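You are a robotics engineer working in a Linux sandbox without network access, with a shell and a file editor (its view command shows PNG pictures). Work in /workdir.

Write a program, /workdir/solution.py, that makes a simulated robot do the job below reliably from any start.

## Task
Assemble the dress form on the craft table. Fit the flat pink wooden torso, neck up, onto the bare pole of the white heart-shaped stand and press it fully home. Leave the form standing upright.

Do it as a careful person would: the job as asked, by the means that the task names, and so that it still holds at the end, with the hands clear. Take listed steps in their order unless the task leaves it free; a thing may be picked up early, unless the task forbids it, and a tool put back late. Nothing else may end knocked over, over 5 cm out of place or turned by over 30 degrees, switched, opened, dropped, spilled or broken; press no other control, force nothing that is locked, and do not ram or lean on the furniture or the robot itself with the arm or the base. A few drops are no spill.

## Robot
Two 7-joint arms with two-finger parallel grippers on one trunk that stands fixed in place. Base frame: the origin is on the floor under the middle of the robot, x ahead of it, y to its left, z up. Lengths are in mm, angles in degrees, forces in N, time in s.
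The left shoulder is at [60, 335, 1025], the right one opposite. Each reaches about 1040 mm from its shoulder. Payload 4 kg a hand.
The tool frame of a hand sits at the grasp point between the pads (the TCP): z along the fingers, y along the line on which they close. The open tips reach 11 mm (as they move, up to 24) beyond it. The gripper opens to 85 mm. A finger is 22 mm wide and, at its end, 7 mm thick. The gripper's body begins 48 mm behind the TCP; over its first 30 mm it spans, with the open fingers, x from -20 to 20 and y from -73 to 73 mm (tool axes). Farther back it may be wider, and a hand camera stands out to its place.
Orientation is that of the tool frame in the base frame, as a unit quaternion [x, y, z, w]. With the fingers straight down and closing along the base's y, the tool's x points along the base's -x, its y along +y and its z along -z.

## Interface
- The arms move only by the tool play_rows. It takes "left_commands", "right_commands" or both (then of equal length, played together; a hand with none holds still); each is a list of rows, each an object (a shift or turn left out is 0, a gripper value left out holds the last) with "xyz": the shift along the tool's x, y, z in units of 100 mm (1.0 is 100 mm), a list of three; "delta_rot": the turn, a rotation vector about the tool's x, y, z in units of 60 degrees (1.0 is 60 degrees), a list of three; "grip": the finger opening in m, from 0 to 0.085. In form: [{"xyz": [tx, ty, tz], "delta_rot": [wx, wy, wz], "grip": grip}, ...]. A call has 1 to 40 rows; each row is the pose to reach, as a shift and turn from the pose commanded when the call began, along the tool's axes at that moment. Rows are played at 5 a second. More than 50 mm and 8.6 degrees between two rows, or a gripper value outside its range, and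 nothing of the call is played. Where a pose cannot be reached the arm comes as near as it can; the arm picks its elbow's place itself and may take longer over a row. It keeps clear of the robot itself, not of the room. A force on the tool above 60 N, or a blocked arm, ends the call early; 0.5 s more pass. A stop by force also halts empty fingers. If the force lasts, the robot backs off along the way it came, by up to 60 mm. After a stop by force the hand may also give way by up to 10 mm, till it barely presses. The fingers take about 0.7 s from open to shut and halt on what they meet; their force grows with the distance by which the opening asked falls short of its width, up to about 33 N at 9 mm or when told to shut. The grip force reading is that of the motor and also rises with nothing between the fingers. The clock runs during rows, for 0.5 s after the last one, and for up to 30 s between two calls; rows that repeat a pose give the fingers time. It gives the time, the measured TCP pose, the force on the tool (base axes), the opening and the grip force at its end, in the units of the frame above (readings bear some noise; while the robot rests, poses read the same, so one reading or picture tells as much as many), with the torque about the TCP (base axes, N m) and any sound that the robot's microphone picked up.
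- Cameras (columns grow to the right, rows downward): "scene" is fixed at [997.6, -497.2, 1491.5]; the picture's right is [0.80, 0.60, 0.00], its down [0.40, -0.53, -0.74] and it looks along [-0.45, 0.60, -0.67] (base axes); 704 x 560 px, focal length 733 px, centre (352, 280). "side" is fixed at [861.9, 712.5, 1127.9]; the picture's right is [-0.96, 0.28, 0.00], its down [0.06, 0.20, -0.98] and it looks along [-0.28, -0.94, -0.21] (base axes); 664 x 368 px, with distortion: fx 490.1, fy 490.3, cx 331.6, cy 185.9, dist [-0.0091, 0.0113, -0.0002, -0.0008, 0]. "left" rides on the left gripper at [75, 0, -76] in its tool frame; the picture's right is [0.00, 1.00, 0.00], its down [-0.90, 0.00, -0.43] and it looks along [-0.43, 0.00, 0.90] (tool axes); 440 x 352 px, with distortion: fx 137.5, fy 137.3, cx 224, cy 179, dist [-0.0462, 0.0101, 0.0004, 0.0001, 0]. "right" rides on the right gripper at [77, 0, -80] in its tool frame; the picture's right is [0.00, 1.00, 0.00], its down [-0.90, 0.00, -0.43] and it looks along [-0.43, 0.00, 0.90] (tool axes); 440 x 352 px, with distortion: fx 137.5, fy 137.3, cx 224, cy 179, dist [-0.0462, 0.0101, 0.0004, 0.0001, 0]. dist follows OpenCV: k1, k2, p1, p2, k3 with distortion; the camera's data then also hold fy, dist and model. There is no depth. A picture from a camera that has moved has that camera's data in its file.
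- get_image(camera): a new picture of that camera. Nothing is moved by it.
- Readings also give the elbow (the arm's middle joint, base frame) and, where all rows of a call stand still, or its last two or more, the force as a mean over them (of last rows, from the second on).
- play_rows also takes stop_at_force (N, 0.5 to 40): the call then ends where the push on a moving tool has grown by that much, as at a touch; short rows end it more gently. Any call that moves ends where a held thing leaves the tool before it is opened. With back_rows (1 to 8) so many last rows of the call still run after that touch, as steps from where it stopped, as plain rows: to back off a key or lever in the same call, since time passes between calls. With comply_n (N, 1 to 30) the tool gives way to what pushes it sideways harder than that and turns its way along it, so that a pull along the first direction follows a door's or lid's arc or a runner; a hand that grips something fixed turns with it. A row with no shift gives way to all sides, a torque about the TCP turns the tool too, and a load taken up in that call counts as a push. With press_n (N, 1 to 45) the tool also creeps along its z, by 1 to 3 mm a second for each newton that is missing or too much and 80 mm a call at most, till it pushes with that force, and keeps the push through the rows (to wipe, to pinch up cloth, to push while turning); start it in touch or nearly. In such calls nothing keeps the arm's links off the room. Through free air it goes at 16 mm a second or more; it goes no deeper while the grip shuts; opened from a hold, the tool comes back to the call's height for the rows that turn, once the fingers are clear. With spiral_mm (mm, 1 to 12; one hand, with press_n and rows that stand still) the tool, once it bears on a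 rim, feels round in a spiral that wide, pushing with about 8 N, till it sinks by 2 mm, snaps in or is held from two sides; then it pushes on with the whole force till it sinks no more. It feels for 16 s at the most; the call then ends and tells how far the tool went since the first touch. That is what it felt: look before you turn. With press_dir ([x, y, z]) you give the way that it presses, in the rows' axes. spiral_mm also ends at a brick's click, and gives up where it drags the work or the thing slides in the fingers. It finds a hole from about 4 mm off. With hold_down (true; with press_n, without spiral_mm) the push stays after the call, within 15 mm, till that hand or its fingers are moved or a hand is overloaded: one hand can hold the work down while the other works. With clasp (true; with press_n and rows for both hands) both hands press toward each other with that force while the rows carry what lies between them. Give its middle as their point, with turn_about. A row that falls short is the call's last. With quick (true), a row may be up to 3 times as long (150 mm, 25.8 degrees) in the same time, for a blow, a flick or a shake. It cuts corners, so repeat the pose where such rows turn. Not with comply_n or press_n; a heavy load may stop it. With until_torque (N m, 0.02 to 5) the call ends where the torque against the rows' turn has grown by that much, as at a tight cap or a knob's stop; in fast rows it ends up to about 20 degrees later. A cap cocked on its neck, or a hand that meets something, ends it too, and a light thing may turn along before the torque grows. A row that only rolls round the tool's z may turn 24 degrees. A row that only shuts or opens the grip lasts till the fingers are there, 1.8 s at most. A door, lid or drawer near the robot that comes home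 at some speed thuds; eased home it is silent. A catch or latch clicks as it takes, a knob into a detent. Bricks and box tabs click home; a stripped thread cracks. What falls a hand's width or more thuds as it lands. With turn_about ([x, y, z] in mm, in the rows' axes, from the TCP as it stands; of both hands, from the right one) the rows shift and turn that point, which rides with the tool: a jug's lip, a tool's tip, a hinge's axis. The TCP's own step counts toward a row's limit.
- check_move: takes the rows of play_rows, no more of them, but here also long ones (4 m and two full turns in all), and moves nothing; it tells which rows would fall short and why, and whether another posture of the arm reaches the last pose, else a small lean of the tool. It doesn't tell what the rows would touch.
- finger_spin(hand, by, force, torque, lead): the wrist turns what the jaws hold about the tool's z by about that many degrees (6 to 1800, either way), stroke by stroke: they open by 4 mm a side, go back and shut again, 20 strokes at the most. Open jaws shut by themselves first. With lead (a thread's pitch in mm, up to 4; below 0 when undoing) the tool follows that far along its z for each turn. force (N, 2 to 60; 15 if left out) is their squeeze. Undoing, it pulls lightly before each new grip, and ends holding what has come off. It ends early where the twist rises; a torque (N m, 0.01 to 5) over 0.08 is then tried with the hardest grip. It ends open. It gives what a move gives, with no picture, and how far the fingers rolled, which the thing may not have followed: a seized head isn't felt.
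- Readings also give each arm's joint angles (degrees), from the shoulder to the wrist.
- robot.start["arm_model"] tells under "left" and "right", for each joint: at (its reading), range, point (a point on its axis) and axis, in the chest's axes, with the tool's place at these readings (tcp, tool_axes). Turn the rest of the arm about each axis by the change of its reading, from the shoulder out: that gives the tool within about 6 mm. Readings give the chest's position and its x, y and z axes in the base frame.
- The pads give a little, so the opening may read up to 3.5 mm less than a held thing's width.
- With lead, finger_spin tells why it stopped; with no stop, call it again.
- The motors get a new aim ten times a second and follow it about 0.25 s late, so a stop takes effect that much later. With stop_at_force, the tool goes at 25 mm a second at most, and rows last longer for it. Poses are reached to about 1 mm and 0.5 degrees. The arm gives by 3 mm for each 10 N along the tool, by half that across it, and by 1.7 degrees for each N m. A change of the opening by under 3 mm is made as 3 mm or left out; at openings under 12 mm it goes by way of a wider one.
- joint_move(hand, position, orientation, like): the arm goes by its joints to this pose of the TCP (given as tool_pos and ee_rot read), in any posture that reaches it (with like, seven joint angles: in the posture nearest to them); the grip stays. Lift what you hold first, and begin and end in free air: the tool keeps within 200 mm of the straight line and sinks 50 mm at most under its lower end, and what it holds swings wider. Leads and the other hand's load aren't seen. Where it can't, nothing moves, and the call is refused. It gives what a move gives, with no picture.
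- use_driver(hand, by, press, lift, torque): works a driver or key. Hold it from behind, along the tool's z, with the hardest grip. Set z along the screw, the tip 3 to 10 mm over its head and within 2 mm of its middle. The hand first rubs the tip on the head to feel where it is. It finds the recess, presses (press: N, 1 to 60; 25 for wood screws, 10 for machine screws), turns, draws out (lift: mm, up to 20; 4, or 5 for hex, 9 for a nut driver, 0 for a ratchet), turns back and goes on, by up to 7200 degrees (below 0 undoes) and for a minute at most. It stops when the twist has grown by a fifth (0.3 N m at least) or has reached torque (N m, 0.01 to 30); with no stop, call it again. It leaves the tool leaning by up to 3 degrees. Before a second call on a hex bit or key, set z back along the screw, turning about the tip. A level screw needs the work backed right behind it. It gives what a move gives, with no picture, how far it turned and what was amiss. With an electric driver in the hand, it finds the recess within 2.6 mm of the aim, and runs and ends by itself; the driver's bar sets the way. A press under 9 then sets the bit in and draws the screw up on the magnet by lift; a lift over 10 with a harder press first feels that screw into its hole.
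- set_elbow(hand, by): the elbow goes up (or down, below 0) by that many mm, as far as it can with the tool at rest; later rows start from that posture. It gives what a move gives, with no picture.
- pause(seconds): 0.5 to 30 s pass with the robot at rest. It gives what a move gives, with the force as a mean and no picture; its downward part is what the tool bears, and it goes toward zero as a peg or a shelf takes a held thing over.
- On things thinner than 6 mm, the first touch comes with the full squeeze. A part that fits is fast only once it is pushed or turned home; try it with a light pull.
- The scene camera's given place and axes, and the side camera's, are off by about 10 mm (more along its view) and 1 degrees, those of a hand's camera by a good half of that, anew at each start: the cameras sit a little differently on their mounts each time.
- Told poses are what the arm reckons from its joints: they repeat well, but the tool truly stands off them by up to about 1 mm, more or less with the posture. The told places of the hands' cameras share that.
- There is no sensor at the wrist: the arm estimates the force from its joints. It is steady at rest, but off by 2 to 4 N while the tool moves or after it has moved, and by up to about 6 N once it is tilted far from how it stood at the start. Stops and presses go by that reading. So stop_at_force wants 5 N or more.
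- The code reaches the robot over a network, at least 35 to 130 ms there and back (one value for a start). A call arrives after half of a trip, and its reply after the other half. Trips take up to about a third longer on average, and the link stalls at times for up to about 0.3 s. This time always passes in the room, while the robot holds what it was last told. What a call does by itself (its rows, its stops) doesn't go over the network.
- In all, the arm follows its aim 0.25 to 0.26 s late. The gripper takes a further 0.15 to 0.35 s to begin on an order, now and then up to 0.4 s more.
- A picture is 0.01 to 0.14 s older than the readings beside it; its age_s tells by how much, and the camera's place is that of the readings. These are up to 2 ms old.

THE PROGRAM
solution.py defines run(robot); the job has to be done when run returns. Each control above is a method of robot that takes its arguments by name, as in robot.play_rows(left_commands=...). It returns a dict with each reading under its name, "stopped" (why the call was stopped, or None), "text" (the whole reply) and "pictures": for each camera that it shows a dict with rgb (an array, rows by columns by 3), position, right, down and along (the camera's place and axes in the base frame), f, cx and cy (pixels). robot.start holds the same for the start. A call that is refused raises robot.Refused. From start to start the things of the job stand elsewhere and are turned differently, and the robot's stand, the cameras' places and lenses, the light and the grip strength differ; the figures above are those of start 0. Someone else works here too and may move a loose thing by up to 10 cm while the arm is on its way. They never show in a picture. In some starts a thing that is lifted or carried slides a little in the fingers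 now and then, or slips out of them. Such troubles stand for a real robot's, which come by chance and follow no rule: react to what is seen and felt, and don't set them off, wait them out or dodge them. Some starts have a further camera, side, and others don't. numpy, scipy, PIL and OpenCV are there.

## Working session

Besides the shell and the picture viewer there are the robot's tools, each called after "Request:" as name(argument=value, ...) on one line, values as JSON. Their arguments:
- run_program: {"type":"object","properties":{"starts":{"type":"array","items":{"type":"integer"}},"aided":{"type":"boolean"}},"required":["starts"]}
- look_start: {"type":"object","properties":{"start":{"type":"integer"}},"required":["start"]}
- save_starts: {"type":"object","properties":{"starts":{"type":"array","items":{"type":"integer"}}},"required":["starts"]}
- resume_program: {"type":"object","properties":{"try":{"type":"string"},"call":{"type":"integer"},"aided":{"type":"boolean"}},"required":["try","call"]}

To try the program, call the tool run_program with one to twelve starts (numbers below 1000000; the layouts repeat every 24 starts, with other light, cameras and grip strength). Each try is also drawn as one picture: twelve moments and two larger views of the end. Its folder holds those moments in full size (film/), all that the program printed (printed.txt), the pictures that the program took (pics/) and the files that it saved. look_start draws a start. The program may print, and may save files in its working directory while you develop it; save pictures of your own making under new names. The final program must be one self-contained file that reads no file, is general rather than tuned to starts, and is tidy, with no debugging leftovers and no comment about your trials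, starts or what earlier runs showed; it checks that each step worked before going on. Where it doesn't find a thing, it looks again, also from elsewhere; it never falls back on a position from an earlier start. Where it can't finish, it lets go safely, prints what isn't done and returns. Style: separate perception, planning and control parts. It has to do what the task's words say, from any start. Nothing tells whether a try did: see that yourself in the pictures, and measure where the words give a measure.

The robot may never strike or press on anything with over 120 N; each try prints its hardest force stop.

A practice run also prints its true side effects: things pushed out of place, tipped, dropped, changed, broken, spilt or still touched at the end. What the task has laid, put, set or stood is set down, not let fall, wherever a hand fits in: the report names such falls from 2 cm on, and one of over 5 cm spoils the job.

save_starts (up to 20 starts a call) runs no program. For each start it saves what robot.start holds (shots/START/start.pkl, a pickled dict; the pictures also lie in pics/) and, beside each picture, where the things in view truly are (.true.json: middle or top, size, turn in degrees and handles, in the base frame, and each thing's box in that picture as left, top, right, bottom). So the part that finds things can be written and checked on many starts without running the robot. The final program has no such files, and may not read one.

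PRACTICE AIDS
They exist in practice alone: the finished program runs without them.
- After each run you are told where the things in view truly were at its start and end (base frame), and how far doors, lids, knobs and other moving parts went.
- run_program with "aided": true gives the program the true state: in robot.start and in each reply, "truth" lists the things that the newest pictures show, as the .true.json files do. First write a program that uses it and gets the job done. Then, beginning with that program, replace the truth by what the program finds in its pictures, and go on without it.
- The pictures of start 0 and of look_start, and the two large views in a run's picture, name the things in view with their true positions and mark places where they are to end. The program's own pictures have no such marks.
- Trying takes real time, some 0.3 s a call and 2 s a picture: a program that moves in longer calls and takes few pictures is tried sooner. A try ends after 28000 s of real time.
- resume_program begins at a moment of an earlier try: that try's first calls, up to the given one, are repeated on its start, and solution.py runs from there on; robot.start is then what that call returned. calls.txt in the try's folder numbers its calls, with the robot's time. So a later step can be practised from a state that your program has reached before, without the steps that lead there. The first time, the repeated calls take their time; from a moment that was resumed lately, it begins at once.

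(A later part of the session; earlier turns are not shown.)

Request:
run_program(starts=[0], aided=true)

```text
start 0: the program ran to its end; ended at 1 s after 5 calls; force stops 0; side effects: none; picture: runs/017_start0/film.png
truly, at the start (base frame, mm): heart-shaped stand middle [904.0, -16.0, 812.0], turned -126.0 degrees
truly, at the end (base frame, mm): heart-shaped stand middle [904.0, -16.0, 812.0], turned -126.0 degrees
{'stopped': None, 'text': 'left hand would fall short: row 2 (row 2: joint 6, 7 at its end (1 is at the shoulder); short by 1.0 mm and 115.0 degrees; another posture of the arm reaches the last pose)', 'left hand would fall short': 'row 2 (row 2: joint 6, 7 at its end (1 is at the shoulder); short by 1.0 mm and 115.0 degrees; another posture of the arm reaches the last pose)', 'truth': [{'name': 'heart-shaped stand', 'centre': [904.0, -16.0, 812.0], 'size': [67.0, 57.0, 104.0], 'yaw': -126.0, 'tilt': 0, 'foot_top_z': [760.0, 864.0]}], 'pictures': {}}
{'stopped': None, 'text': 'left hand would fall short: row 3 (row 3: joint 6 at its end (1 is at the shoulder); short by 362.0 mm and 126.0 degrees; no clear posture reaches the last pose from here)', 'left hand would fall short': 'row 3 (row 3: joint 6 at its end (1 is at the shoulder); short by 362.0 mm and 126.0 degrees; no clear posture reaches the last pose from here)', 'truth': [{'name': 'heart-shaped stand', 'centre': [904.0, -16.0, 812.0], 'size': [67.0, 57.0, 104.0], 'yaw': -126.0, 'tilt': 0, 'foot_top_z': [760.0, 864.0]}], 'pictures': {}}
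{'stopped': None, 'text': 'left hand would fall short: row 1 (row 1: the arm would meet the other arm; short by 81.0 mm and 0.0 degrees; no clear posture reaches the last pose from here; it does with the tool turned by [-30.0, 0.0, 0.0] degrees about the base axes)', 'left hand would fall short': 'row 1 (row 1: the arm would meet the other arm; short by 81.0 mm and 0.0 degrees; no clear posture reaches the last pose from here; it does with the tool turned by [-30.0, 0.0, 0.0] degrees about the base axes)', 'truth': [{'name': 'heart-shaped stand', 'centre': [904.0, -16.0, 812.0], 'size': [67.0, 57.0, 104.0], 'yaw': -126.0, 'tilt': 0, 'foot_top_z': [760.0, 864.0]}], 'pictures': {}}
{'stopped': None, 'text': 'every row is in reach', 'every row is in reach': '', 'truth': [{'name': 'heart-shaped stand', 'centre': [904.0, -16.0, 812.0], 'size': [67.0, 57.0, 104.0], 'yaw': -126.0, 'tilt': 0, 'foot_top_z': [760.0, 864.0]}], 'pictures': {}}
['stopped', 'text', 't', 'left_tool_pos', 'left_ee_rot', 'left_wrist_force', 'left_mean force', 'left_ft_torque', 'left_finger_gap', 'left_finger_force', 'left_joint angles', 'left_elbow', 'right_tool_pos', 'right_ee_rot', 'right_wrist_force', 'right_mean force', 'right_ft_torque', 'right_finger_gap', 'right_finger_force', 'right_joint angles', 'right_elbow', 'chest position', 'chest axes', 'truth', 'pictures']
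```

```bash
cd /workdir; ls; ls dev runs; cat dev/kin.py dev/base.py dev/vis0.py
```

```text
dev
pics
runs
shots
solution.py
start0
dev:
base.py
calib.py
e1.py
e10.py
e11.py
e12.py
e13.py
e14.py
e2.py
e3.py
e4.py
e5.py
e6.py
e7.py
e8.py
e9.py
kin.py
outline.py
shape.py
shape_g.py
show.py
vis0.py
x5.npy

runs:
003_start5
004_start5
005_start5
006_start5
007_start5
008_start5
009_start5
010_start5
011_start5
012_start5
013_start5
014_start5
015_start5
016_start5
017_start0
import numpy as np
from scipy.spatial.transform import Rotation as Rot
def rotm(axis, ang):
    x,y,z=axis; K=np.array([[0,-z,y],[z,0,-x],[-y,x,0]])
    return np.eye(3)+np.sin(ang)*K+(1-np.cos(ang))*K@K
class Kin:
    def __init__(s,start,hand):
        m=start['arm_model'][hand]
        s.o=np.array(start['chest position']); s.A=np.array(start['chest axes']).T
        s.at=np.radians(m['at']); s.rng=np.radians(m['range'])
        s.pt=np.array(m['point'])@s.A.T+s.o; s.ax=np.array(m['axis'])@s.A.T; s.ax/=np.linalg.norm(s.ax,axis=1)[:,None]
        s.tcp=s.A@np.array(m['tcp'])+s.o; s.R=Rot.from_matrix(s.A@np.array(m['tool_axes']).T).as_matrix()
    def fk(s,q):
        R=np.eye(3);t=np.zeros(3);P=[];W=[]
        for i in range(7):
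            P.append(R@s.pt[i]+t);W.append(R@s.ax[i])
            r=rotm(s.ax[i],q[i]-s.at[i]); t=t+R@(s.pt[i]-r@s.pt[i]); R=R@r
        return R@s.tcp+t,R@s.R,np.array(P),np.array(W)
    def ik(s,p,R,q0,n=100):
        q=q0.copy(); mid=s.rng.mean(1); half=(s.rng[:,1]-s.rng[:,0])/2
        for k in range(n):
            pp,RR,P,W=s.fk(q)
            e=np.r_[(p-pp)/300,Rot.from_matrix(R@RR.T).as_rotvec()]
            if np.linalg.norm(e)<1e-3: return q
            J=np.vstack([np.cross(W,pp-P).T/300,W.T])
            d=J.T@np.linalg.solve(J@J.T+0.003*np.eye(6),e)
            d*=min(1,0.3/np.abs(d).max())
            q=np.clip(q+d,s.rng[:,0]+.03,s.rng[:,1]-.03)
        return None
def tool(heading,dip,cam_up):
    h,d=np.radians([heading,dip])
    z=np.array([np.cos(h)*np.cos(d),np.sin(h)*np.cos(d),-np.sin(d)])
    x=np.array([np.cos(h)*np.sin(d),np.sin(h)*np.sin(d),np.cos(d)])*(1 if cam_up else -1)
    return np.c_[x,np.cross(z,x),z]
import pickle, os
class Rig:
    def __init__(s,robot):
        s.r=robot; s.last=robot.start; s.log=[]; s.keep('start',robot.start)
    def keep(s,name,rep):
        s.last={**s.last,**rep}; s.log.append((name,rep))
        if "img" not in name: print(name,"t",rep.get('t'),str(rep.get('stopped'))[:70])
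        for h in ('left','right'):
            if h in name and h+'_tool_pos' in rep: print('   ',h,rep[h+'_tool_pos'],'F',rep[h+'_wrist_force'],'T',rep[h+'_ft_torque'],'gap',rep[h+'_finger_gap'],rep[h+'_finger_force'])
        if 0: print('    truth',[(t['name'][:5],t.get('centre'),t.get('yaw'),t.get('tilt')) for t in rep['truth'] if t['name'][:6] in('heart-','pink t')])
        return rep
    def save(s):
        pickle.dump(s.log,open('log.pkl','wb'))
    def pose(s,h):
        return np.array(s.last[h+'_tool_pos']),Rot.from_quat(s.last[h+'_ee_rot']).as_matrix()
    def move(s,h,p,R=None,step=35,grip=None,**kw):
        p0,R0=s.pose(h); R=R0 if R is None else R
        d=R0.T@(np.array(p)-p0); w=Rot.from_matrix(R0.T@R).as_rotvec(degrees=True)
        n=int(max(1,np.ceil(np.linalg.norm(d)/step),np.ceil(np.linalg.norm(w)/8)))
        rows=[{'xyz':list(d*i/n/100),'delta_rot':list(w*i/n/60)} for i in range(1,n+1)]
        if grip is not None:
            for r in rows: r['grip']=grip
        return s.keep('move '+h,s.r.play_rows(**{h+'_commands':rows},**kw))
    def grip(s,h,g):
        return s.keep('grip '+h,s.r.play_rows(**{h+'_commands':[{'grip':g}]*2}))
    def jm(s,h,p,R,like=None):
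        kw={} if like is None else {'like':list(like)}
        return s.keep('jm '+h,s.r.joint_move(hand=h,position=list(map(float,p)),orientation=list(Rot.from_matrix(R).as_quat()),**kw))
    def img(s,c):
        return s.keep('img '+c,s.r.get_image(camera=c))
def camR(h): 
    return np.array([[0,1,0],[-.902,0,-.432],[-.432,0,.902]]).T
CAMP=np.array([76,0,-79.])
def look(target,heading,dip,dist,up=True):
    """tool pose whose camera axis has this heading and dip and passes through target"""
    R=tool(heading,dip-25.6 if up else dip+25.6,up)
    a=R@camR(0)[:,2]
    return np.array(target)-a*dist-R@CAMP,R
def inhand(g,h,rep):
    for t in rep.get('truth',[]):
        if t['name']=='pink torso':
            p,R=g.pose(h); print('      inhand',t['centre'],[x['centre'] for x in rep['truth'] if x['name'][:6]=='heart-'],(R.T@(np.array(t['centre'])-p)).round(1),t['yaw'],t['tilt'],rep[h+'_finger_gap'])
class Rel:
    """exact relative translations of the commanded pose"""
    def __init__(s,g,h):
        s.g=g;s.h=h;s.c,s.R=g.pose(h)
    def go(s,*pts,step=2,**kw):
        rows=[];a=s.c
        for p in pts:
            p=np.array(p,float);n=int(max(1,np.ceil(np.linalg.norm(p-a)/step)))
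            rows+=[{'xyz':list(s.R.T@(a+(p-a)*i/n-s.c)/100)} for i in range(1,n+1)];a=p
        s.c=a
        rep=s.g.r.play_rows(**{s.h+'_commands':rows},**kw); s.g.last={**s.g.last,**rep}; s.g.log.append(('rel',rep))
        return np.array(rep[s.h+'_tool_pos']),np.array(rep[s.h+'_wrist_force'])
import cv2, numpy as np
from scipy.interpolate import PchipInterpolator, CubicSpline
from scipy.ndimage import gaussian_filter1d
from scipy.spatial.transform import Rotation
def unit(v):
    v=np.asarray(v,float); return v/np.linalg.norm(v,axis=-1,keepdims=True)
def frame(R=None,p=(0,0,0)):
    T=np.eye(4)
    if R is not None: T[:3,:3]=R
    T[:3,3]=p; return T
def inv(T): return frame(T[:3,:3].T,-T[:3,:3].T@T[:3,3])
def turn(v): return cv2.Rodrigues(np.radians(np.asarray(v,float)))[0]
def nudge(x): return frame(turn(x[3:6]),x[:3])
def apply(T,P): return np.asarray(P)@T[:3,:3].T+T[:3,3]
class View:
    def __init__(s,name,pic):
        s.name=name; s.rgb=pic['rgb'].astype(np.float32)
        s.told=frame(Rotation.from_matrix(np.c_[pic['right'],pic['down'],pic['along']]).as_matrix(),pic['position'])
        s.f=np.array([pic['f'],pic.get('fy',pic['f'])]); s.c=np.array([pic['cx'],pic['cy']]); s.dist=pic.get('dist',np.zeros(5))
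    def project(s,q):
        z=np.maximum(q[...,2],1e-3); a=q[...,0]/z; b=q[...,1]/z
        k1,k2,p1,p2,k3=s.dist; r=a*a+b*b; g=1+r*(k1+r*(k2+r*k3))
        return np.stack([a*g+2*p1*a*b+p2*(r+2*a*a),b*g+p1*(r+2*b*b)+2*p2*a*b],-1)*s.f+s.c
    def sample(s,uv):
        uv=np.clip(uv,-9,9999).astype(np.float32)
        return cv2.remap(s.rgb,uv[...,0],uv[...,1],cv2.INTER_CUBIC,borderMode=cv2.BORDER_REPLICATE)
    def inside(s,uv,m=3):
        h,w=s.rgb.shape[:2]
        return (uv[...,0]>m)&(uv[...,0]<w-1-m)&(uv[...,1]>m)&(uv[...,1]<h-1-m)
def resample(poly,step):
    """mid points and outward normals of equal pieces along a counter-clockwise polyline"""
    d=np.r_[0,np.cumsum(np.linalg.norm(np.diff(poly,axis=0),axis=1))]
    t=np.linspace(0,d[-1],int(round(d[-1]/step))+1)
    at=lambda t:np.c_[np.interp(t,d,poly[:,0]),np.interp(t,d,poly[:,1])]
    tan=unit(np.diff(at(t),axis=0))
    return at((t[1:]+t[:-1])/2),np.c_[tan[:,1],-tan[:,0]]
def mirrored(pieces,step):
    pts,nrm=map(np.vstack,zip(*[resample(np.array(p,float),step) for p in pieces]))
    return np.vstack([pts,pts*[-1,1]]),np.vstack([nrm,nrm*[-1,1]])
def find_edges(view,uv,n,reach):
    s=np.arange(-reach-2.5,reach+2.51,.5); t=np.c_[-n[:,1],n[:,0]]
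    prof=sum(view.sample(uv[:,None]+s[None,:,None]*n[:,None]+k*t[:,None]) for k in(-1,0,1))/3
    g=gaussian_filter1d(prof,1.4,axis=1,order=1,mode='nearest')*2
    m=np.linalg.norm(g,axis=2)
    peak=np.zeros_like(m); peak[:,1:-1]=m[:,1:-1]*((m[:,1:-1]>=m[:,:-2])&(m[:,1:-1]>m[:,2:]))
    k=(peak*np.exp(-.5*(s/reach)**2)*(np.abs(s)<=reach)).argmax(1).clip(1,len(s)-2); i=np.arange(len(uv))
    a,b,c=m[i,k-1],m[i,k],m[i,k+1]
    off=s[k]+.25*(a-c)/np.minimum(a-2*b+c,-1e-6)
    return off,peak[i,k],g[i,k]
```

```bash
cd /workdir; cat dev/show.py dev/calib.py; cat dev/shape.py | head -200; ls dev/e*.py
```

```text
import pickle,sys,cv2,numpy as np
def pics(run):
    log=pickle.load(open(run+'/log.pkl','rb'))
    return [(n,c,p,r) for n,r in log for c,p in r.get('pictures',{}).items()]
def sheet(ims,cols,path,size=None):
    if size: ims=[cv2.resize(i,size,interpolation=cv2.INTER_CUBIC if size[0]>i.shape[1] else cv2.INTER_AREA) for i in ims]
    ims=list(ims)
    while len(ims)%cols: ims.append(ims[0]*0)
    cv2.imwrite(path,np.vstack([np.hstack(ims[i:i+cols]) for i in range(0,len(ims),cols)])[:,:,::-1])
from show import *
from scipy.spatial.transform import Rotation as Rot
from scipy.optimize import least_squares
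def camRt(p,x):
    R=np.c_[p['right'],p['down'],p['along']]; R=Rot.from_matrix(R).as_matrix()
    return R@Rot.from_rotvec(x[3:6],degrees=True).as_matrix(), p['position']+R@x[:3]
def proj(p,x,P):
    R,t=camRt(p,x); q=(P-t)@R; a=q[...,0]/q[...,2]; b=q[...,1]/q[...,2]
    k1,k2,p1,p2,k3=p['dist']; r=a*a+b*b; s=1+k1*r+k2*r*r
    return np.stack([(a*s+2*p1*a*b+p2*(r+2*a*a))*p['f']+p['cx'],(b*s+p1*(r+2*b*b)+2*p2*a*b)*p['fy']+p['cy']],-1)
def rect(p,x,z,x0,x1,y0,y1,res):
    X,Y=np.meshgrid(np.arange(x0,x1,res),np.arange(y0,y1,res))
    uv=proj(p,x,np.stack([X,Y,X*0+z],-1)).astype('f4')
    return cv2.remap(p['rgb'],uv[...,0],uv[...,1],cv2.INTER_CUBIC),uv
if __name__=='__main__':
    P=[p for n,c,p,r in pics('../runs/005_start5')[4:17]]
    x=np.zeros(8)
    for it in range(3):
        obs=[]
        ims=[rect(p,x,760,640,1100,-150,300,1.) for p in P]
        hp=[]
        for im,uv in ims:
            g=np.log(im[...,1].astype('f4')+10); ok=(im[...,0]>70)&(im[...,2]<0.45*im[...,0])&(uv[...,1]<205)
            ok=cv2.erode(ok.astype('u1'),np.ones((9,9)))
            hp.append((cv2.GaussianBlur(g,(0,0),1.2)-cv2.GaussianBlur(g,(0,0),4),ok,uv))
        for i in range(len(P)):
            for j in range(i+1,len(P)):
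                for cy in range(40,410,25):
                    for cx in range(40,420,25):
                        r=22;m=6
                        if hp[i][1][cy-r:cy+r,cx-r:cx+r].min()==0 or hp[j][1][cy-r:cy+r,cx-r:cx+r].min()==0: continue
                        c=cv2.matchTemplate(hp[j][0][cy-r-m:cy+r+m,cx-r-m:cx+r+m],hp[i][0][cy-r:cy+r,cx-r:cx+r],cv2.TM_CCOEFF_NORMED)
                        a,b=np.unravel_index(c.argmax(),c.shape)
                        if c.max()<0.7 or not(0<a<2*m and 0<b<2*m): continue
                        H=-np.array([[c[a,b+1]+c[a,b-1]-2*c[a,b],(c[a+1,b+1]+c[a-1,b-1]-c[a+1,b-1]-c[a-1,b+1])/4],[0,c[a+1,b]+c[a-1,b]-2*c[a,b]]]);H[1,0]=H[0,1]
                        if np.linalg.eigvalsh(H)[0]<0.004: continue
                        d=np.linalg.solve(H,[(c[a,b+1]-c[a,b-1])/2,(c[a+1,b]-c[a-1,b])/2])+[b-m,a-m]
                        A=np.array([640+cx,-150+cy,760.])
                        obs.append((i,j,proj(P[i],x,A),proj(P[j],x,A+[d[0],d[1],0]),np.linalg.cholesky(H).T))
        def ray(p,uv):
            K=np.array([[p['f'],0,p['cx']],[0,p['fy'],p['cy']],[0,0,1]])
            return np.r_[cv2.undistortPointsIter(uv.reshape(1,1,2),K,p['dist'],None,None,(3,50,1e-9)).ravel(),1]
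        I=np.array([o[0] for o in obs]);J=np.array([o[1] for o in obs])
        ri=np.array([ray(P[o[0]],o[2]) for o in obs]);rj=np.array([ray(P[o[1]],o[3]) for o in obs]);W=np.array([o[4] for o in obs])
        def res(x):
            Rt=[camRt(p,x) for p in P];Rs=np.array([a for a,b in Rt]);ts=np.array([b for a,b in Rt])
            def hit(I,r):
                d=np.einsum('nij,nj->ni',Rs[I],r);return (ts[I]+d*((760+x[6]-ts[I,2])/d[:,2])[:,None])[:,:2]
            return np.r_[np.einsum('nij,nj->ni',W,hit(I,ri)-hit(J,rj)).ravel()*3,x[:3]/20,x[3:6]/3,x[6:]/1]
        s=least_squares(res,x,loss='soft_l1',f_scale=0.3); x=s.x
        print(len(obs),x.round(2),np.median(np.abs(s.fun)))
    np.save('x5.npy',x)
    sheet([rect(p,x,772,655,795,40,120,0.3)[0] for p in P[1:7]]+[cv2.resize(rect(p,x,770,766,906,-36,44,0.3)[0],(467,267)) for p in [P[i] for i in (1,2,3,4,6,7)]],3,'/tmp/a.png')
from vis0 import *
from show import pics,sheet
from scipy.optimize import least_squares
np.set_printoptions(precision=2,suppress=True,linewidth=200)
V=[View(c,p) for n,c,p,r in pics('../runs/005_start5')[4:17]]
side=np.array([(22.2,0),(22.6,4),(23.1,8),(23.5,12),(23.7,16),(23.85,20),(23.7,24),(23.1,28),(22.1,32),(20.9,36),(19.5,40),(18.0,44),(17.3,48),(17.35,52),(18.1,56),(19.1,60),(20.3,64),(21.8,68),(23.1,72),(24.4,76),(25.4,80),(26.4,84),(27.1,88),(26.9,92),(25.8,94.5),(24,96.2),(20.3,98),(15.5,100),(11,101.5),(8.3,103),(7.2,105.5),(7.1,109),(7.0,113)])
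hr=np.array([18.5,24,28.6,32.3,35.2,36.6,36.8,35.8,34,31.8,29,26.8,25.2,24.4,24.2,24.5,25.3,26.5,28.6])
def nrm(p):
    t=unit(np.gradient(p,axis=0)); return np.c_[t[:,1],-t[:,0]]
def torso(d):
    s=side+nrm(side)*d[:len(side),None]; s[0,1]=0; s[-1,1]=113+d[-1]
    c=CubicSpline(np.arange(len(s)),s)(np.linspace(0,len(s)-1,200))
    return s,[[(0,0),s[0]],c,[s[-1],(0,s[-1,1])]]
def heart(d):
    a=np.radians(np.arange(0,181,10)); s=np.c_[np.sin(a),np.cos(a)][::-1]*(hr+d)[::-1,None]
    return s,[CubicSpline(np.arange(len(s)),s)(np.linspace(0,len(s)-1,200))]
def fixed(pieces,ns):
    P=[];N=[]
    for p,n in zip(pieces,ns):
        p=np.array(p,float); d=np.r_[0,np.cumsum(np.linalg.norm(np.diff(p,axis=0),axis=1))]
        a,b=resample(p,d[-1]/n);P.append(a);N.append(b)
    P=np.vstack(P);N=np.vstack(N)
    return np.vstack([P,P*[-1,1]]),np.vstack([N,N*[-1,1]])
nv=len(V)
x0=dict(m=np.r_[np.load('x5.npy')[:6]],tz=np.array([760.5]),T=np.array([781,81.7,90.]),S=np.array([837.2,5.2,-118.]),dt=np.zeros(len(side)+1),dh=np.zeros(19),h=np.array([10.,3.,0,0,104]),b=np.zeros(1),v=np.zeros(6*nv))
keys=list(x0); cuts=np.cumsum([len(x0[k]) for k in keys])[:-1]
x=np.concatenate([x0[k] for k in keys])
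def un(x): return dict(zip(keys,np.split(x,cuts)))
def model(x,sel=None):
    X=un(x); tp,tn=fixed(torso(X['dt'])[1],(9,60,3)); hp,hn=fixed(heart(X['dh'])[1],(50,))
    Tt=frame(turn([0,0,X['T'][2]]),[*X['T'][:2],X['tz'][0]]); Ts=frame(turn([0,0,X['S'][2]]),[*X['S'][:2],X['tz'][0]])
    out=[]
    for i,v in enumerate(V):
        C=v.told@nudge(X['m'])@nudge(X['v'][6*i:6*i+6]); Q=[];Tn=[];ok=[];kind=[]
        for T,p,n,th,kd in((Tt,tp,tn,12,0),(Ts,hp,hn,X['h'][0],3)):
            M=inv(C)@T; eye=inv(M)[:3,3]; wall=((eye[:2]-p)*n).sum(1)>0
            top=apply(M,np.c_[p,0*p[:,0]+th]); bot=apply(M,np.c_[p,0*p[:,0]]); nn=np.c_[n,0*n[:,0]]@M[:3,:3].T; tt=np.c_[-n[:,1],n[:,0],0*n[:,0]]@M[:3,:3].T
            Q+=[top,bot];Tn+=[tt,tt]
            if sel is None:
                t2=unit(v.project(top+tt*.1)-v.project(top)); w=np.abs(np.cross(t2,v.project(top)-v.project(bot)))
                ok+=[~wall|(w>3.5),wall&(w>3.5)]; kind+=[kd+wall*1,kd+2+wall*0]
        M=inv(C)@Ts; eye=inv(M)[:3,3]; e=unit(eye[:2]-X['h'][2:4]); zz=np.arange(16,102,3.)
        for sg in(1,-1):
            Q.append(apply(M,np.c_[np.tile(X['h'][2:4]+np.array([-e[1],e[0]])*sg*X['h'][1],(len(zz),1)),zz])); Tn.append(np.tile(M[:3,2]*sg,(len(zz),1))); ok.append(zz>0);kind.append(zz*0+6)
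        Q.append(apply(M,[[*(X['h'][2:4]-e*X['h'][1]),X['h'][4]]])); Tn.append([M[:3,:3]@[e[1],-e[0],0]]); ok.append([True]);kind.append([7])
        Q=np.vstack(Q)
        if sel is None:
            uv=v.project(Q); t=unit(v.project(Q+.1*np.vstack(Tn))-uv)
            out.append((uv,np.c_[-t[:,1],t[:,0]],np.concatenate(ok)&v.inside(uv,5)&(uv[:,1]<np.where(np.abs(uv[:,0]-222)<45,280,208)),np.concatenate(kind)))
        else: out.append(v.project(Q[sel[i]]))
    return out
for reach in(3,2,1.5,1.5):
    sel=[];obs=[]
    for v,(uv,n,ok,kind) in zip(V,model(x)):
        off,st,g=find_edges(v,uv,n,reach); ok&=st>10; sel.append(ok); obs.append(((uv+off[:,None]*n)[ok],n[ok],np.sign(-g.sum(1))[ok],kind[ok],st[ok]))
    def res(x):
        X=un(x); r=[(((o[0]-u)*o[1]).sum(1)-X['b']*o[2])/.2 for o,u in zip(obs,model(x,sel))]
        return np.concatenate(r+[X['v']/np.tile([.3,.3,.3,.05,.05,.05],nv),X['dt']/1,X['dh']/2,np.diff(X['dt'][:-1],2)/.5,X['m']/[5,5,5,1,1,1],X['h'][2:3]/.01])
    s=least_squares(res,x,loss='soft_l1',max_nfev=8);x=s.x;X=un(x)
    r=np.concatenate([((o[0]-u)*o[1]).sum(1) for o,u in zip(obs,model(x,sel))]);kd=np.concatenate([o[3] for o in obs])
    print({k:X[k] for k in('m','tz','T','S','h','b')}); print([(k,(kd==k).sum(),np.median(r[kd==k]).round(2),np.median(np.abs(r[kd==k]-np.median(r[kd==k]))).round(2)) for k in range(8) if (kd==k).any()])
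print(X['v'].reshape(-1,6).std(0)); print(torso(X['dt'])[0].round(2).tolist()); print(heart(X['dh'])[0].round(2).tolist())
dev/e1.py
dev/e10.py
dev/e11.py
dev/e12.py
dev/e13.py
dev/e14.py
dev/e2.py
dev/e3.py
dev/e4.py
dev/e5.py
dev/e6.py
dev/e7.py
dev/e8.py
dev/e9.py
```

```bash
cd /workdir; cat dev/e8.py dev/e12.py dev/e13.py dev/e14.py; cat runs/010_start5/printed.txt | head -80; python -c "
import pickle
s=pickle.load(open('shots/0/start.pkl','rb'))
for k,v in s.items():
    if k=='pictures':
        for c,p in v.items(): print(c,{a:(b if a!='rgb' else b.shape) for a,b in p.items()})
    elif k!='text': print(k,v)
"
```

```text
def run(robot):
    g=Rig(robot)
    try:
        p,R=g.pose('left')
        g.move('left',[650,300,1000],tool(-30,45,True))
        p,R=g.pose('right')
        g.move('right',p+[20,-30,90],R)
        R=tool(25,35,False)
        rep=g.move('right',[760,20,975],R); inhand(g,'right',rep); g.img('right')
        rep=g.move('right',[836.5,4.5,950],R); g.img('right')
        Rl=tool(-55,20,True)
        g.move('left',np.array([770,130,960])-Rl@CAMP,Rl); g.img('left')
        rep=g.move('right',[836.5,4.5,938],R,step=5); g.img('right'); g.img('left'); inhand(g,'right',rep)
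        rep=g.move('right',[836.5,4.5,922],R,step=1,stop_at_force=5); g.img('right'); g.img('left')
        dn=R.T@[0,0,-1]
        rep=g.keep('spiral right',robot.play_rows(right_commands=[{}]*5,press_n=15,spiral_mm=4,press_dir=list(dn))); print([ (k,v) for k,v in rep.items() if k[:4] not in('left','righ','trut','text','ches')]); inhand(g,'right',rep)
        g.img('right'); g.img('left')
    finally:
        g.save()
def run(robot):
    g=Rig(robot)
    try:
        r=Rel(g,'right')
        pts=sorted([(x,y) for x in np.arange(-1.5,1.6,.5) for y in np.arange(-1.5,1.6,.5)],key=lambda p:np.hypot(*p))[:21]
        for dx,dy in pts:
            x,y=836.7+dx,2.6+dy
            p0,_=r.go([r.c[0],r.c[1],936],[x,y,936])
            p,f=r.go([x,y,929.5],step=1.5)
            tr=[t['centre'] for t in g.last['truth'] if t['name'][:6] in('heart-','pink t')]
            print('%.1f %.1f'%(x,y),p0,p,f,tr)
            g.img('left');g.img('right')
    finally:
        g.save()
def run(robot):
    g=Rig(robot)
    try:
        r=Rel(g,'right'); x,y,z=r.c
        def tr(): return [(t['centre'],t['yaw'],t['tilt']) for t in g.last['truth'] if t['name'][:6] in('heart-','pink t')]
        for k in range(1,30):
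            p,f=r.go([x,y,z-3*k],step=1.5)
            print(round(z-3*k,1),p,f,tr(),g.log[-1][1].get('heard'),g.last['right_finger_gap'])
            if f[2]>26: break
        g.img('left');g.img('right')
    finally:
        g.save()
def run(robot):
    r=robot.check_move(left_commands=[{'xyz':[-1,0,0]},{'xyz':[-1,0,0],'delta_rot':[0,0,2.9]}]); print({k:v for k,v in r.items()})
    r=robot.check_move(left_commands=[{'xyz':[-1,0,0]},{'xyz':[-1,0,0],'delta_rot':[0,0,-2.9]},{'xyz':[-6,0,0]}]); print({k:v for k,v in r.items()})
    r=robot.check_move(left_commands=[{'xyz':[0,-3.3,0]}]); print({k:v for k,v in r.items()})
    r=robot.check_move(left_commands=[{'xyz':[0,-.3,0]}],right_commands=[{'xyz':[0,.3,0]}]); print({k:v for k,v in r.items()})
    r=robot.pause(seconds=0.5); print(list(r))
start t 0.0 stopped None pics ['scene', 'right', 'left', 'side']
    truth [('heart', [836.0, 4.0, 812.0], -118.0, 0), ('pink ', [723.0, 80.0, 766.0], -90.0, 90)]
jm left t 9.2 stopped None pics []
    left [736.2, 80.1, 913.8] F [0.6, -0.1, 0.3] T [0.18, 0.1, 0.08] gap 85.1 0.0 [33.3, 55.0, 30.0, 48.7, -21.5, 66.5, -11.6]
    truth [('heart', [836.0, 4.0, 812.0], -118.0, 0), ('pink ', [723.0, 80.0, 766.0], -90.0, 90)]
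move left t 10.7 stopped None pics []
    left [757.0, 80.1, 809.9] F [-1.1, -1.1, 1.1] T [0.25, -0.13, 0.08] gap 62.3 0.0 [32.2, 63.7, 29.4, 49.7, -24.9, 57.2, -10.1]
    truth [('heart', [836.0, 4.0, 812.0], -118.0, 0), ('pink ', [723.0, 80.0, 766.0], -90.0, 90)]
move left t 13.9 stopped stopped in row 12 (left hand): the force on the tool changed by as much as was asked; the commanded pose now lies on the row's line, as far along as the tool got pics []
    left [755.3, 79.6, 780.7] F [1.0, 0.4, 0.5] T [0.14, 0.12, -0.1] gap 62.3 0.1 [32.3, 65.6, 28.8, 50.9, -25.2, 54.3, -10.5]
    truth [('heart', [836.0, 4.0, 812.0], -118.0, 0), ('pink ', [723.0, 80.0, 766.0], -90.0, 90)]
move left t 14.6 stopped None pics []
    left [755.5, 79.9, 783.8] F [-0.5, -0.3, -0.3] T [0.16, -0.04, 0.1] gap 62.3 0.1 [32.2, 65.3, 28.6, 51.0, -25.1, 54.4, -9.9]
    truth [('heart', [836.0, 4.0, 812.0], -118.0, 0), ('pink ', [723.0, 80.0, 766.0], -90.0, 90)]
grip left t 16.7 stopped None pics []
    left [755.5, 79.8, 783.8] F [-0.4, -0.2, -0.3] T [0.17, -0.08, 0.11] gap 47.7 28.3 [32.2, 65.3, 28.6, 50.9, -25.1, 54.5, -9.9]
    truth [('heart', [836.0, 4.0, 812.0], -118.0, 0), ('pink ', [723.0, 80.0, 766.0], -90.0, 90)]
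      inhand [-36.   -0.1   8.8] -90.0 90 47.7
move left t 18.4 stopped None pics []
    left [746.3, 130.1, 887.4] F [-0.9, 0.7, -0.5] T [-0.04, -0.19, -0.02] gap 47.7 28.0 [29.2, 54.8, 28.7, 53.9, -22.3, 61.4, -6.1]
    truth [('heart', [836.0, 4.0, 812.0], -118.0, 0), ('pink ', [714.0, 130.0, 867.0], -90.0, 95)]
      inhand [-36.4   0.2  11.5] -90.0 95 47.7
jm right t 28.6 stopped None pics []
    right [650.9, 56.3, 869.7] F [0.1, -3.4, -0.5] T [0.08, -0.02, 0.84] gap 85.1 0.1 [-19.6, 93.0, -61.3, 102.5, 46.9, -40.3, -44.5]
    truth [('heart', [836.0, 4.0, 812.0], -118.0, 0), ('pink ', [714.0, 130.0, 866.0], -90.0, 95)]
move right t 30.0 stopped None pics []
    right [666.9, 80.7, 870.5] F [-2.1, -4.4, 0.0] T [0.15, -0.07, 0.35] gap 39.5 0.1 [-16.0, 93.0, -62.0, 97.8, 46.8, -39.2, -46.9]
    truth [('heart', [836.0, 4.0, 812.0], -118.0, 0), ('pink ', [714.0, 130.0, 867.0], -90.0, 95)]
move right t 31.9 stopped None pics []
    right [702.5, 130.9, 869.9] F [-1.1, -5.1, -0.1] T [0.09, -0.01, 0.66] gap 39.5 0.0 [-8.9, 93.9, -64.1, 86.9, 46.8, -35.0, -49.6]
    truth [('heart', [836.0, 4.0, 812.0], -118.0, 0), ('pink ', [714.0, 130.0, 867.0], -90.0, 95)]
      inhand [-36.5   0.1  11.5] -90.0 95 47.7
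grip right t 33.7 stopped None pics []
    right [702.3, 129.9, 870.5] F [-2.0, -4.0, -0.3] T [0.15, -0.01, 0.53] gap 12.0 27.2 [-8.8, 93.8, -63.9, 87.3, 45.9, -36.0, -48.9]
    truth [('heart', [836.0, 4.0, 812.0], -118.0, 0), ('pink ', [714.0, 130.0, 869.0], -90.0, 90)]
      inhand [9.5 1.5 6.8] -90.0 90 12.0
[1.2, -0.2, -0.4]
grip left t 35.0 stopped None pics []
    left [746.3, 129.9, 887.4] F [0.8, -0.2, 0.1] T [0.15, 0.19, 0.09] gap 70.5 0.0 [29.5, 54.7, 28.8, 54.4, -22.2, 60.8, -6.1]
    truth [('heart', [836.0, 4.0, 812.0], -118.0, 0), ('pink ', [714.0, 130.0, 869.0], -90.0, 90)]
      inhand [9.3 1.4 6.9] -90.0 90 12.0
move left t 36.1 stopped None pics []
    left [733.3, 130.2, 936.0] F [-0.1, -0.4, 0.2] T [0.12, 0.1, 0.1] gap 70.5 0.1 [30.1, 50.5, 29.3, 53.8, -20.6, 65.4, -7.0]
    truth [('heart', [836.0, 4.0, 812.0], -118.0, 0), ('pink ', [714.0, 130.0, 869.0], -90.0, 90)]
move left t 37.4 stopped None pics []
    left [696.0, 160.0, 967.2] F [-0.3, 0.6, 0.5] T [0.06, -0.06, -0.01] gap 70.5 0.1 [47.3, 36.4, 44.5, 91.0, -32.5, 29.2, 7.2]
    truth [('heart', [836.0, 4.0, 812.0], -118.0, 0), ('pink ', [714.0, 130.0, 869.0], -90.0, 90)]
stopped None
t 0.0
left_tool_pos [431.9, 158.9, 1088.2]
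left_ee_rot [0.0, 1.0, 0.001, 0.001]
left_wrist_force [0.0, 0.0, 0.0]
left_ft_torque [0.0, 0.0, 0.0]
left_finger_gap 85.1
left_finger_force 0.1
left_joint angles [-0.3, 16.3, -34.1, 82.5, 9.2, 84.0, 146.4]
left_elbow [175.1, 336.9, 1429.9]
right_tool_pos [417.6, -192.9, 1074.9]
right_ee_rot [0.0, 1.0, 0.001, 0.001]
right_wrist_force [0.0, 0.0, 0.0]
right_ft_torque [0.0, 0.0, 0.0]
right_finger_gap 85.1
right_finger_force 0.1
right_joint angles [-23.3, 18.4, -59.9, 88.7, 16.0, 82.0, 142.4]
right_elbow [174.1, -388.1, 1426.0]
chest position [0.1, -0.0, 1024.8]
chest axes [[1.0, 0.0, 0.0], [0.0, 1.0, 0.0], [0.0, 0.0, 1.0]]
scene {'position': array([ 997.6, -497.2, 1491.5]), 'right': array([0.799 , 0.6013, 0.    ]), 'down': array([ 0.4011, -0.5331, -0.7449]), 'along': array([-0.4479,  0.5952, -0.6671]), 'f': 733.2, 'cx': 352.0, 'cy': 280.0, 'age_s': 0.025, 'rgb': (560, 704, 3)}
right {'position': array([ 339.4, -193.5, 1154.2]), 'right': array([0.0015, 1.    , 0.0016]), 'down': array([ 0.9022, -0.002 ,  0.4312]), 'along': array([ 4.312e-01,  8.000e-04, -9.022e-01]), 'f': 137.5, 'cx': 224.0, 'cy': 179.0, 'fy': 137.3, 'dist': array([-0.0462,  0.0101,  0.0004,  0.0001,  0.    ]), 'model': 'radial', 'age_s': 0.042, 'rgb': (352, 440, 3)}
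left {'position': array([ 357.4,  157.4, 1164.2]), 'right': array([0.0013, 1.    , 0.0017]), 'down': array([ 0.902 , -0.0019,  0.4319]), 'along': array([ 0.4319,  0.001 , -0.902 ]), 'f': 137.5, 'cx': 224.0, 'cy': 179.0, 'fy': 137.3, 'dist': array([-0.0462,  0.0101,  0.0004,  0.0001,  0.    ]), 'model': 'radial', 'age_s': 0.039, 'rgb': (352, 440, 3)}
side {'position': array([ 861.9,  712.5, 1127.9]), 'right': array([-0.9595,  0.2818,  0.    ]), 'down': array([ 0.0599,  0.2038, -0.9772]), 'along': array([-0.2754, -0.9376, -0.2124]), 'f': 490.1, 'cx': 331.6, 'cy': 185.9, 'fy': 490.3, 'dist': array([-0.0091,  0.0113, -0.0002, -0.0008,  0.    ]), 'model': 'radial', 'age_s': 0.033, 'rgb': (368, 664, 3)}
arm_model {'left': {'at': [-0.33, 16.32, -34.1, 82.46, 9.21, 83.97, 146.35], 'range': [[-175.0, 175.0], [-126.0, 126.0], [-175.0, 175.0], [2.0, 145.0], [-175.0, 175.0], [-117.0, 117.0], [-175.0, 175.0]], 'point': [[60.0, 330.0, -128.4], [60.0, 335.4, 0.0], [119.1, 342.1, 201.9], [174.8, 337.1, 404.8], [343.9, 217.0, 384.0], [431.5, 158.5, 372.9], [431.6, 158.5, 205.4]], 'axis': [[0.0, 0.0, -1.0], [-0.0057, 1.0, 0.0], [0.281, 0.0016, 0.9597], [0.5333, 0.8311, -0.1576], [0.8279, -0.5511, -0.1048], [0.5543, 0.8323, 0.0017], [0.0012, 0.0012, -1.0]], 'slides': [False, False, False, False, False, False, False], 'tcp': [431.8, 158.7, 63.4], 'tool_axes': [[-1.0, 0.0003, -0.0012], [0.0003, 1.0, 0.0012], [0.0012, 0.0012, -1.0]]}, 'right': {'at': [-23.27, 18.43, -59.86, 88.68, 16.0, 82.05, 142.45], 'range': [[-175.0, 175.0], [-126.0, 126.0], [-175.0, 175.0], [2.0, 145.0], [-175.0, 175.0], [-117.0, 117.0], [-175.0, 175.0]], 'point': [[60.0, -330.0, -128.4], [57.9, -334.9, 0.0], [116.5, -367.1, 199.6], [174.0, -388.3, 400.9], [334.3, -257.6, 374.1], [417.4, -193.6, 359.6], [417.4, -193.2, 192.2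]], 'axis': [[0.0, 0.0, 1.0], [0.395, 0.9187, 0.0], [-0.2905, 0.1249, -0.9487], [-0.5554, 0.7853, 0.2735], [-0.7857, -0.6033, 0.1369], [-0.609, 0.7932, 0.0004], [-0.0009, -0.0012, 1.0]], 'slides': [False, False, False, False, False, False, False], 'tcp': [417.6, -193.0, 50.1], 'tool_axes': [[-1.0, 0.0007, -0.0009], [0.0007, 1.0, 0.0012], [0.0009, 0.0012, -1.0]]}}
```

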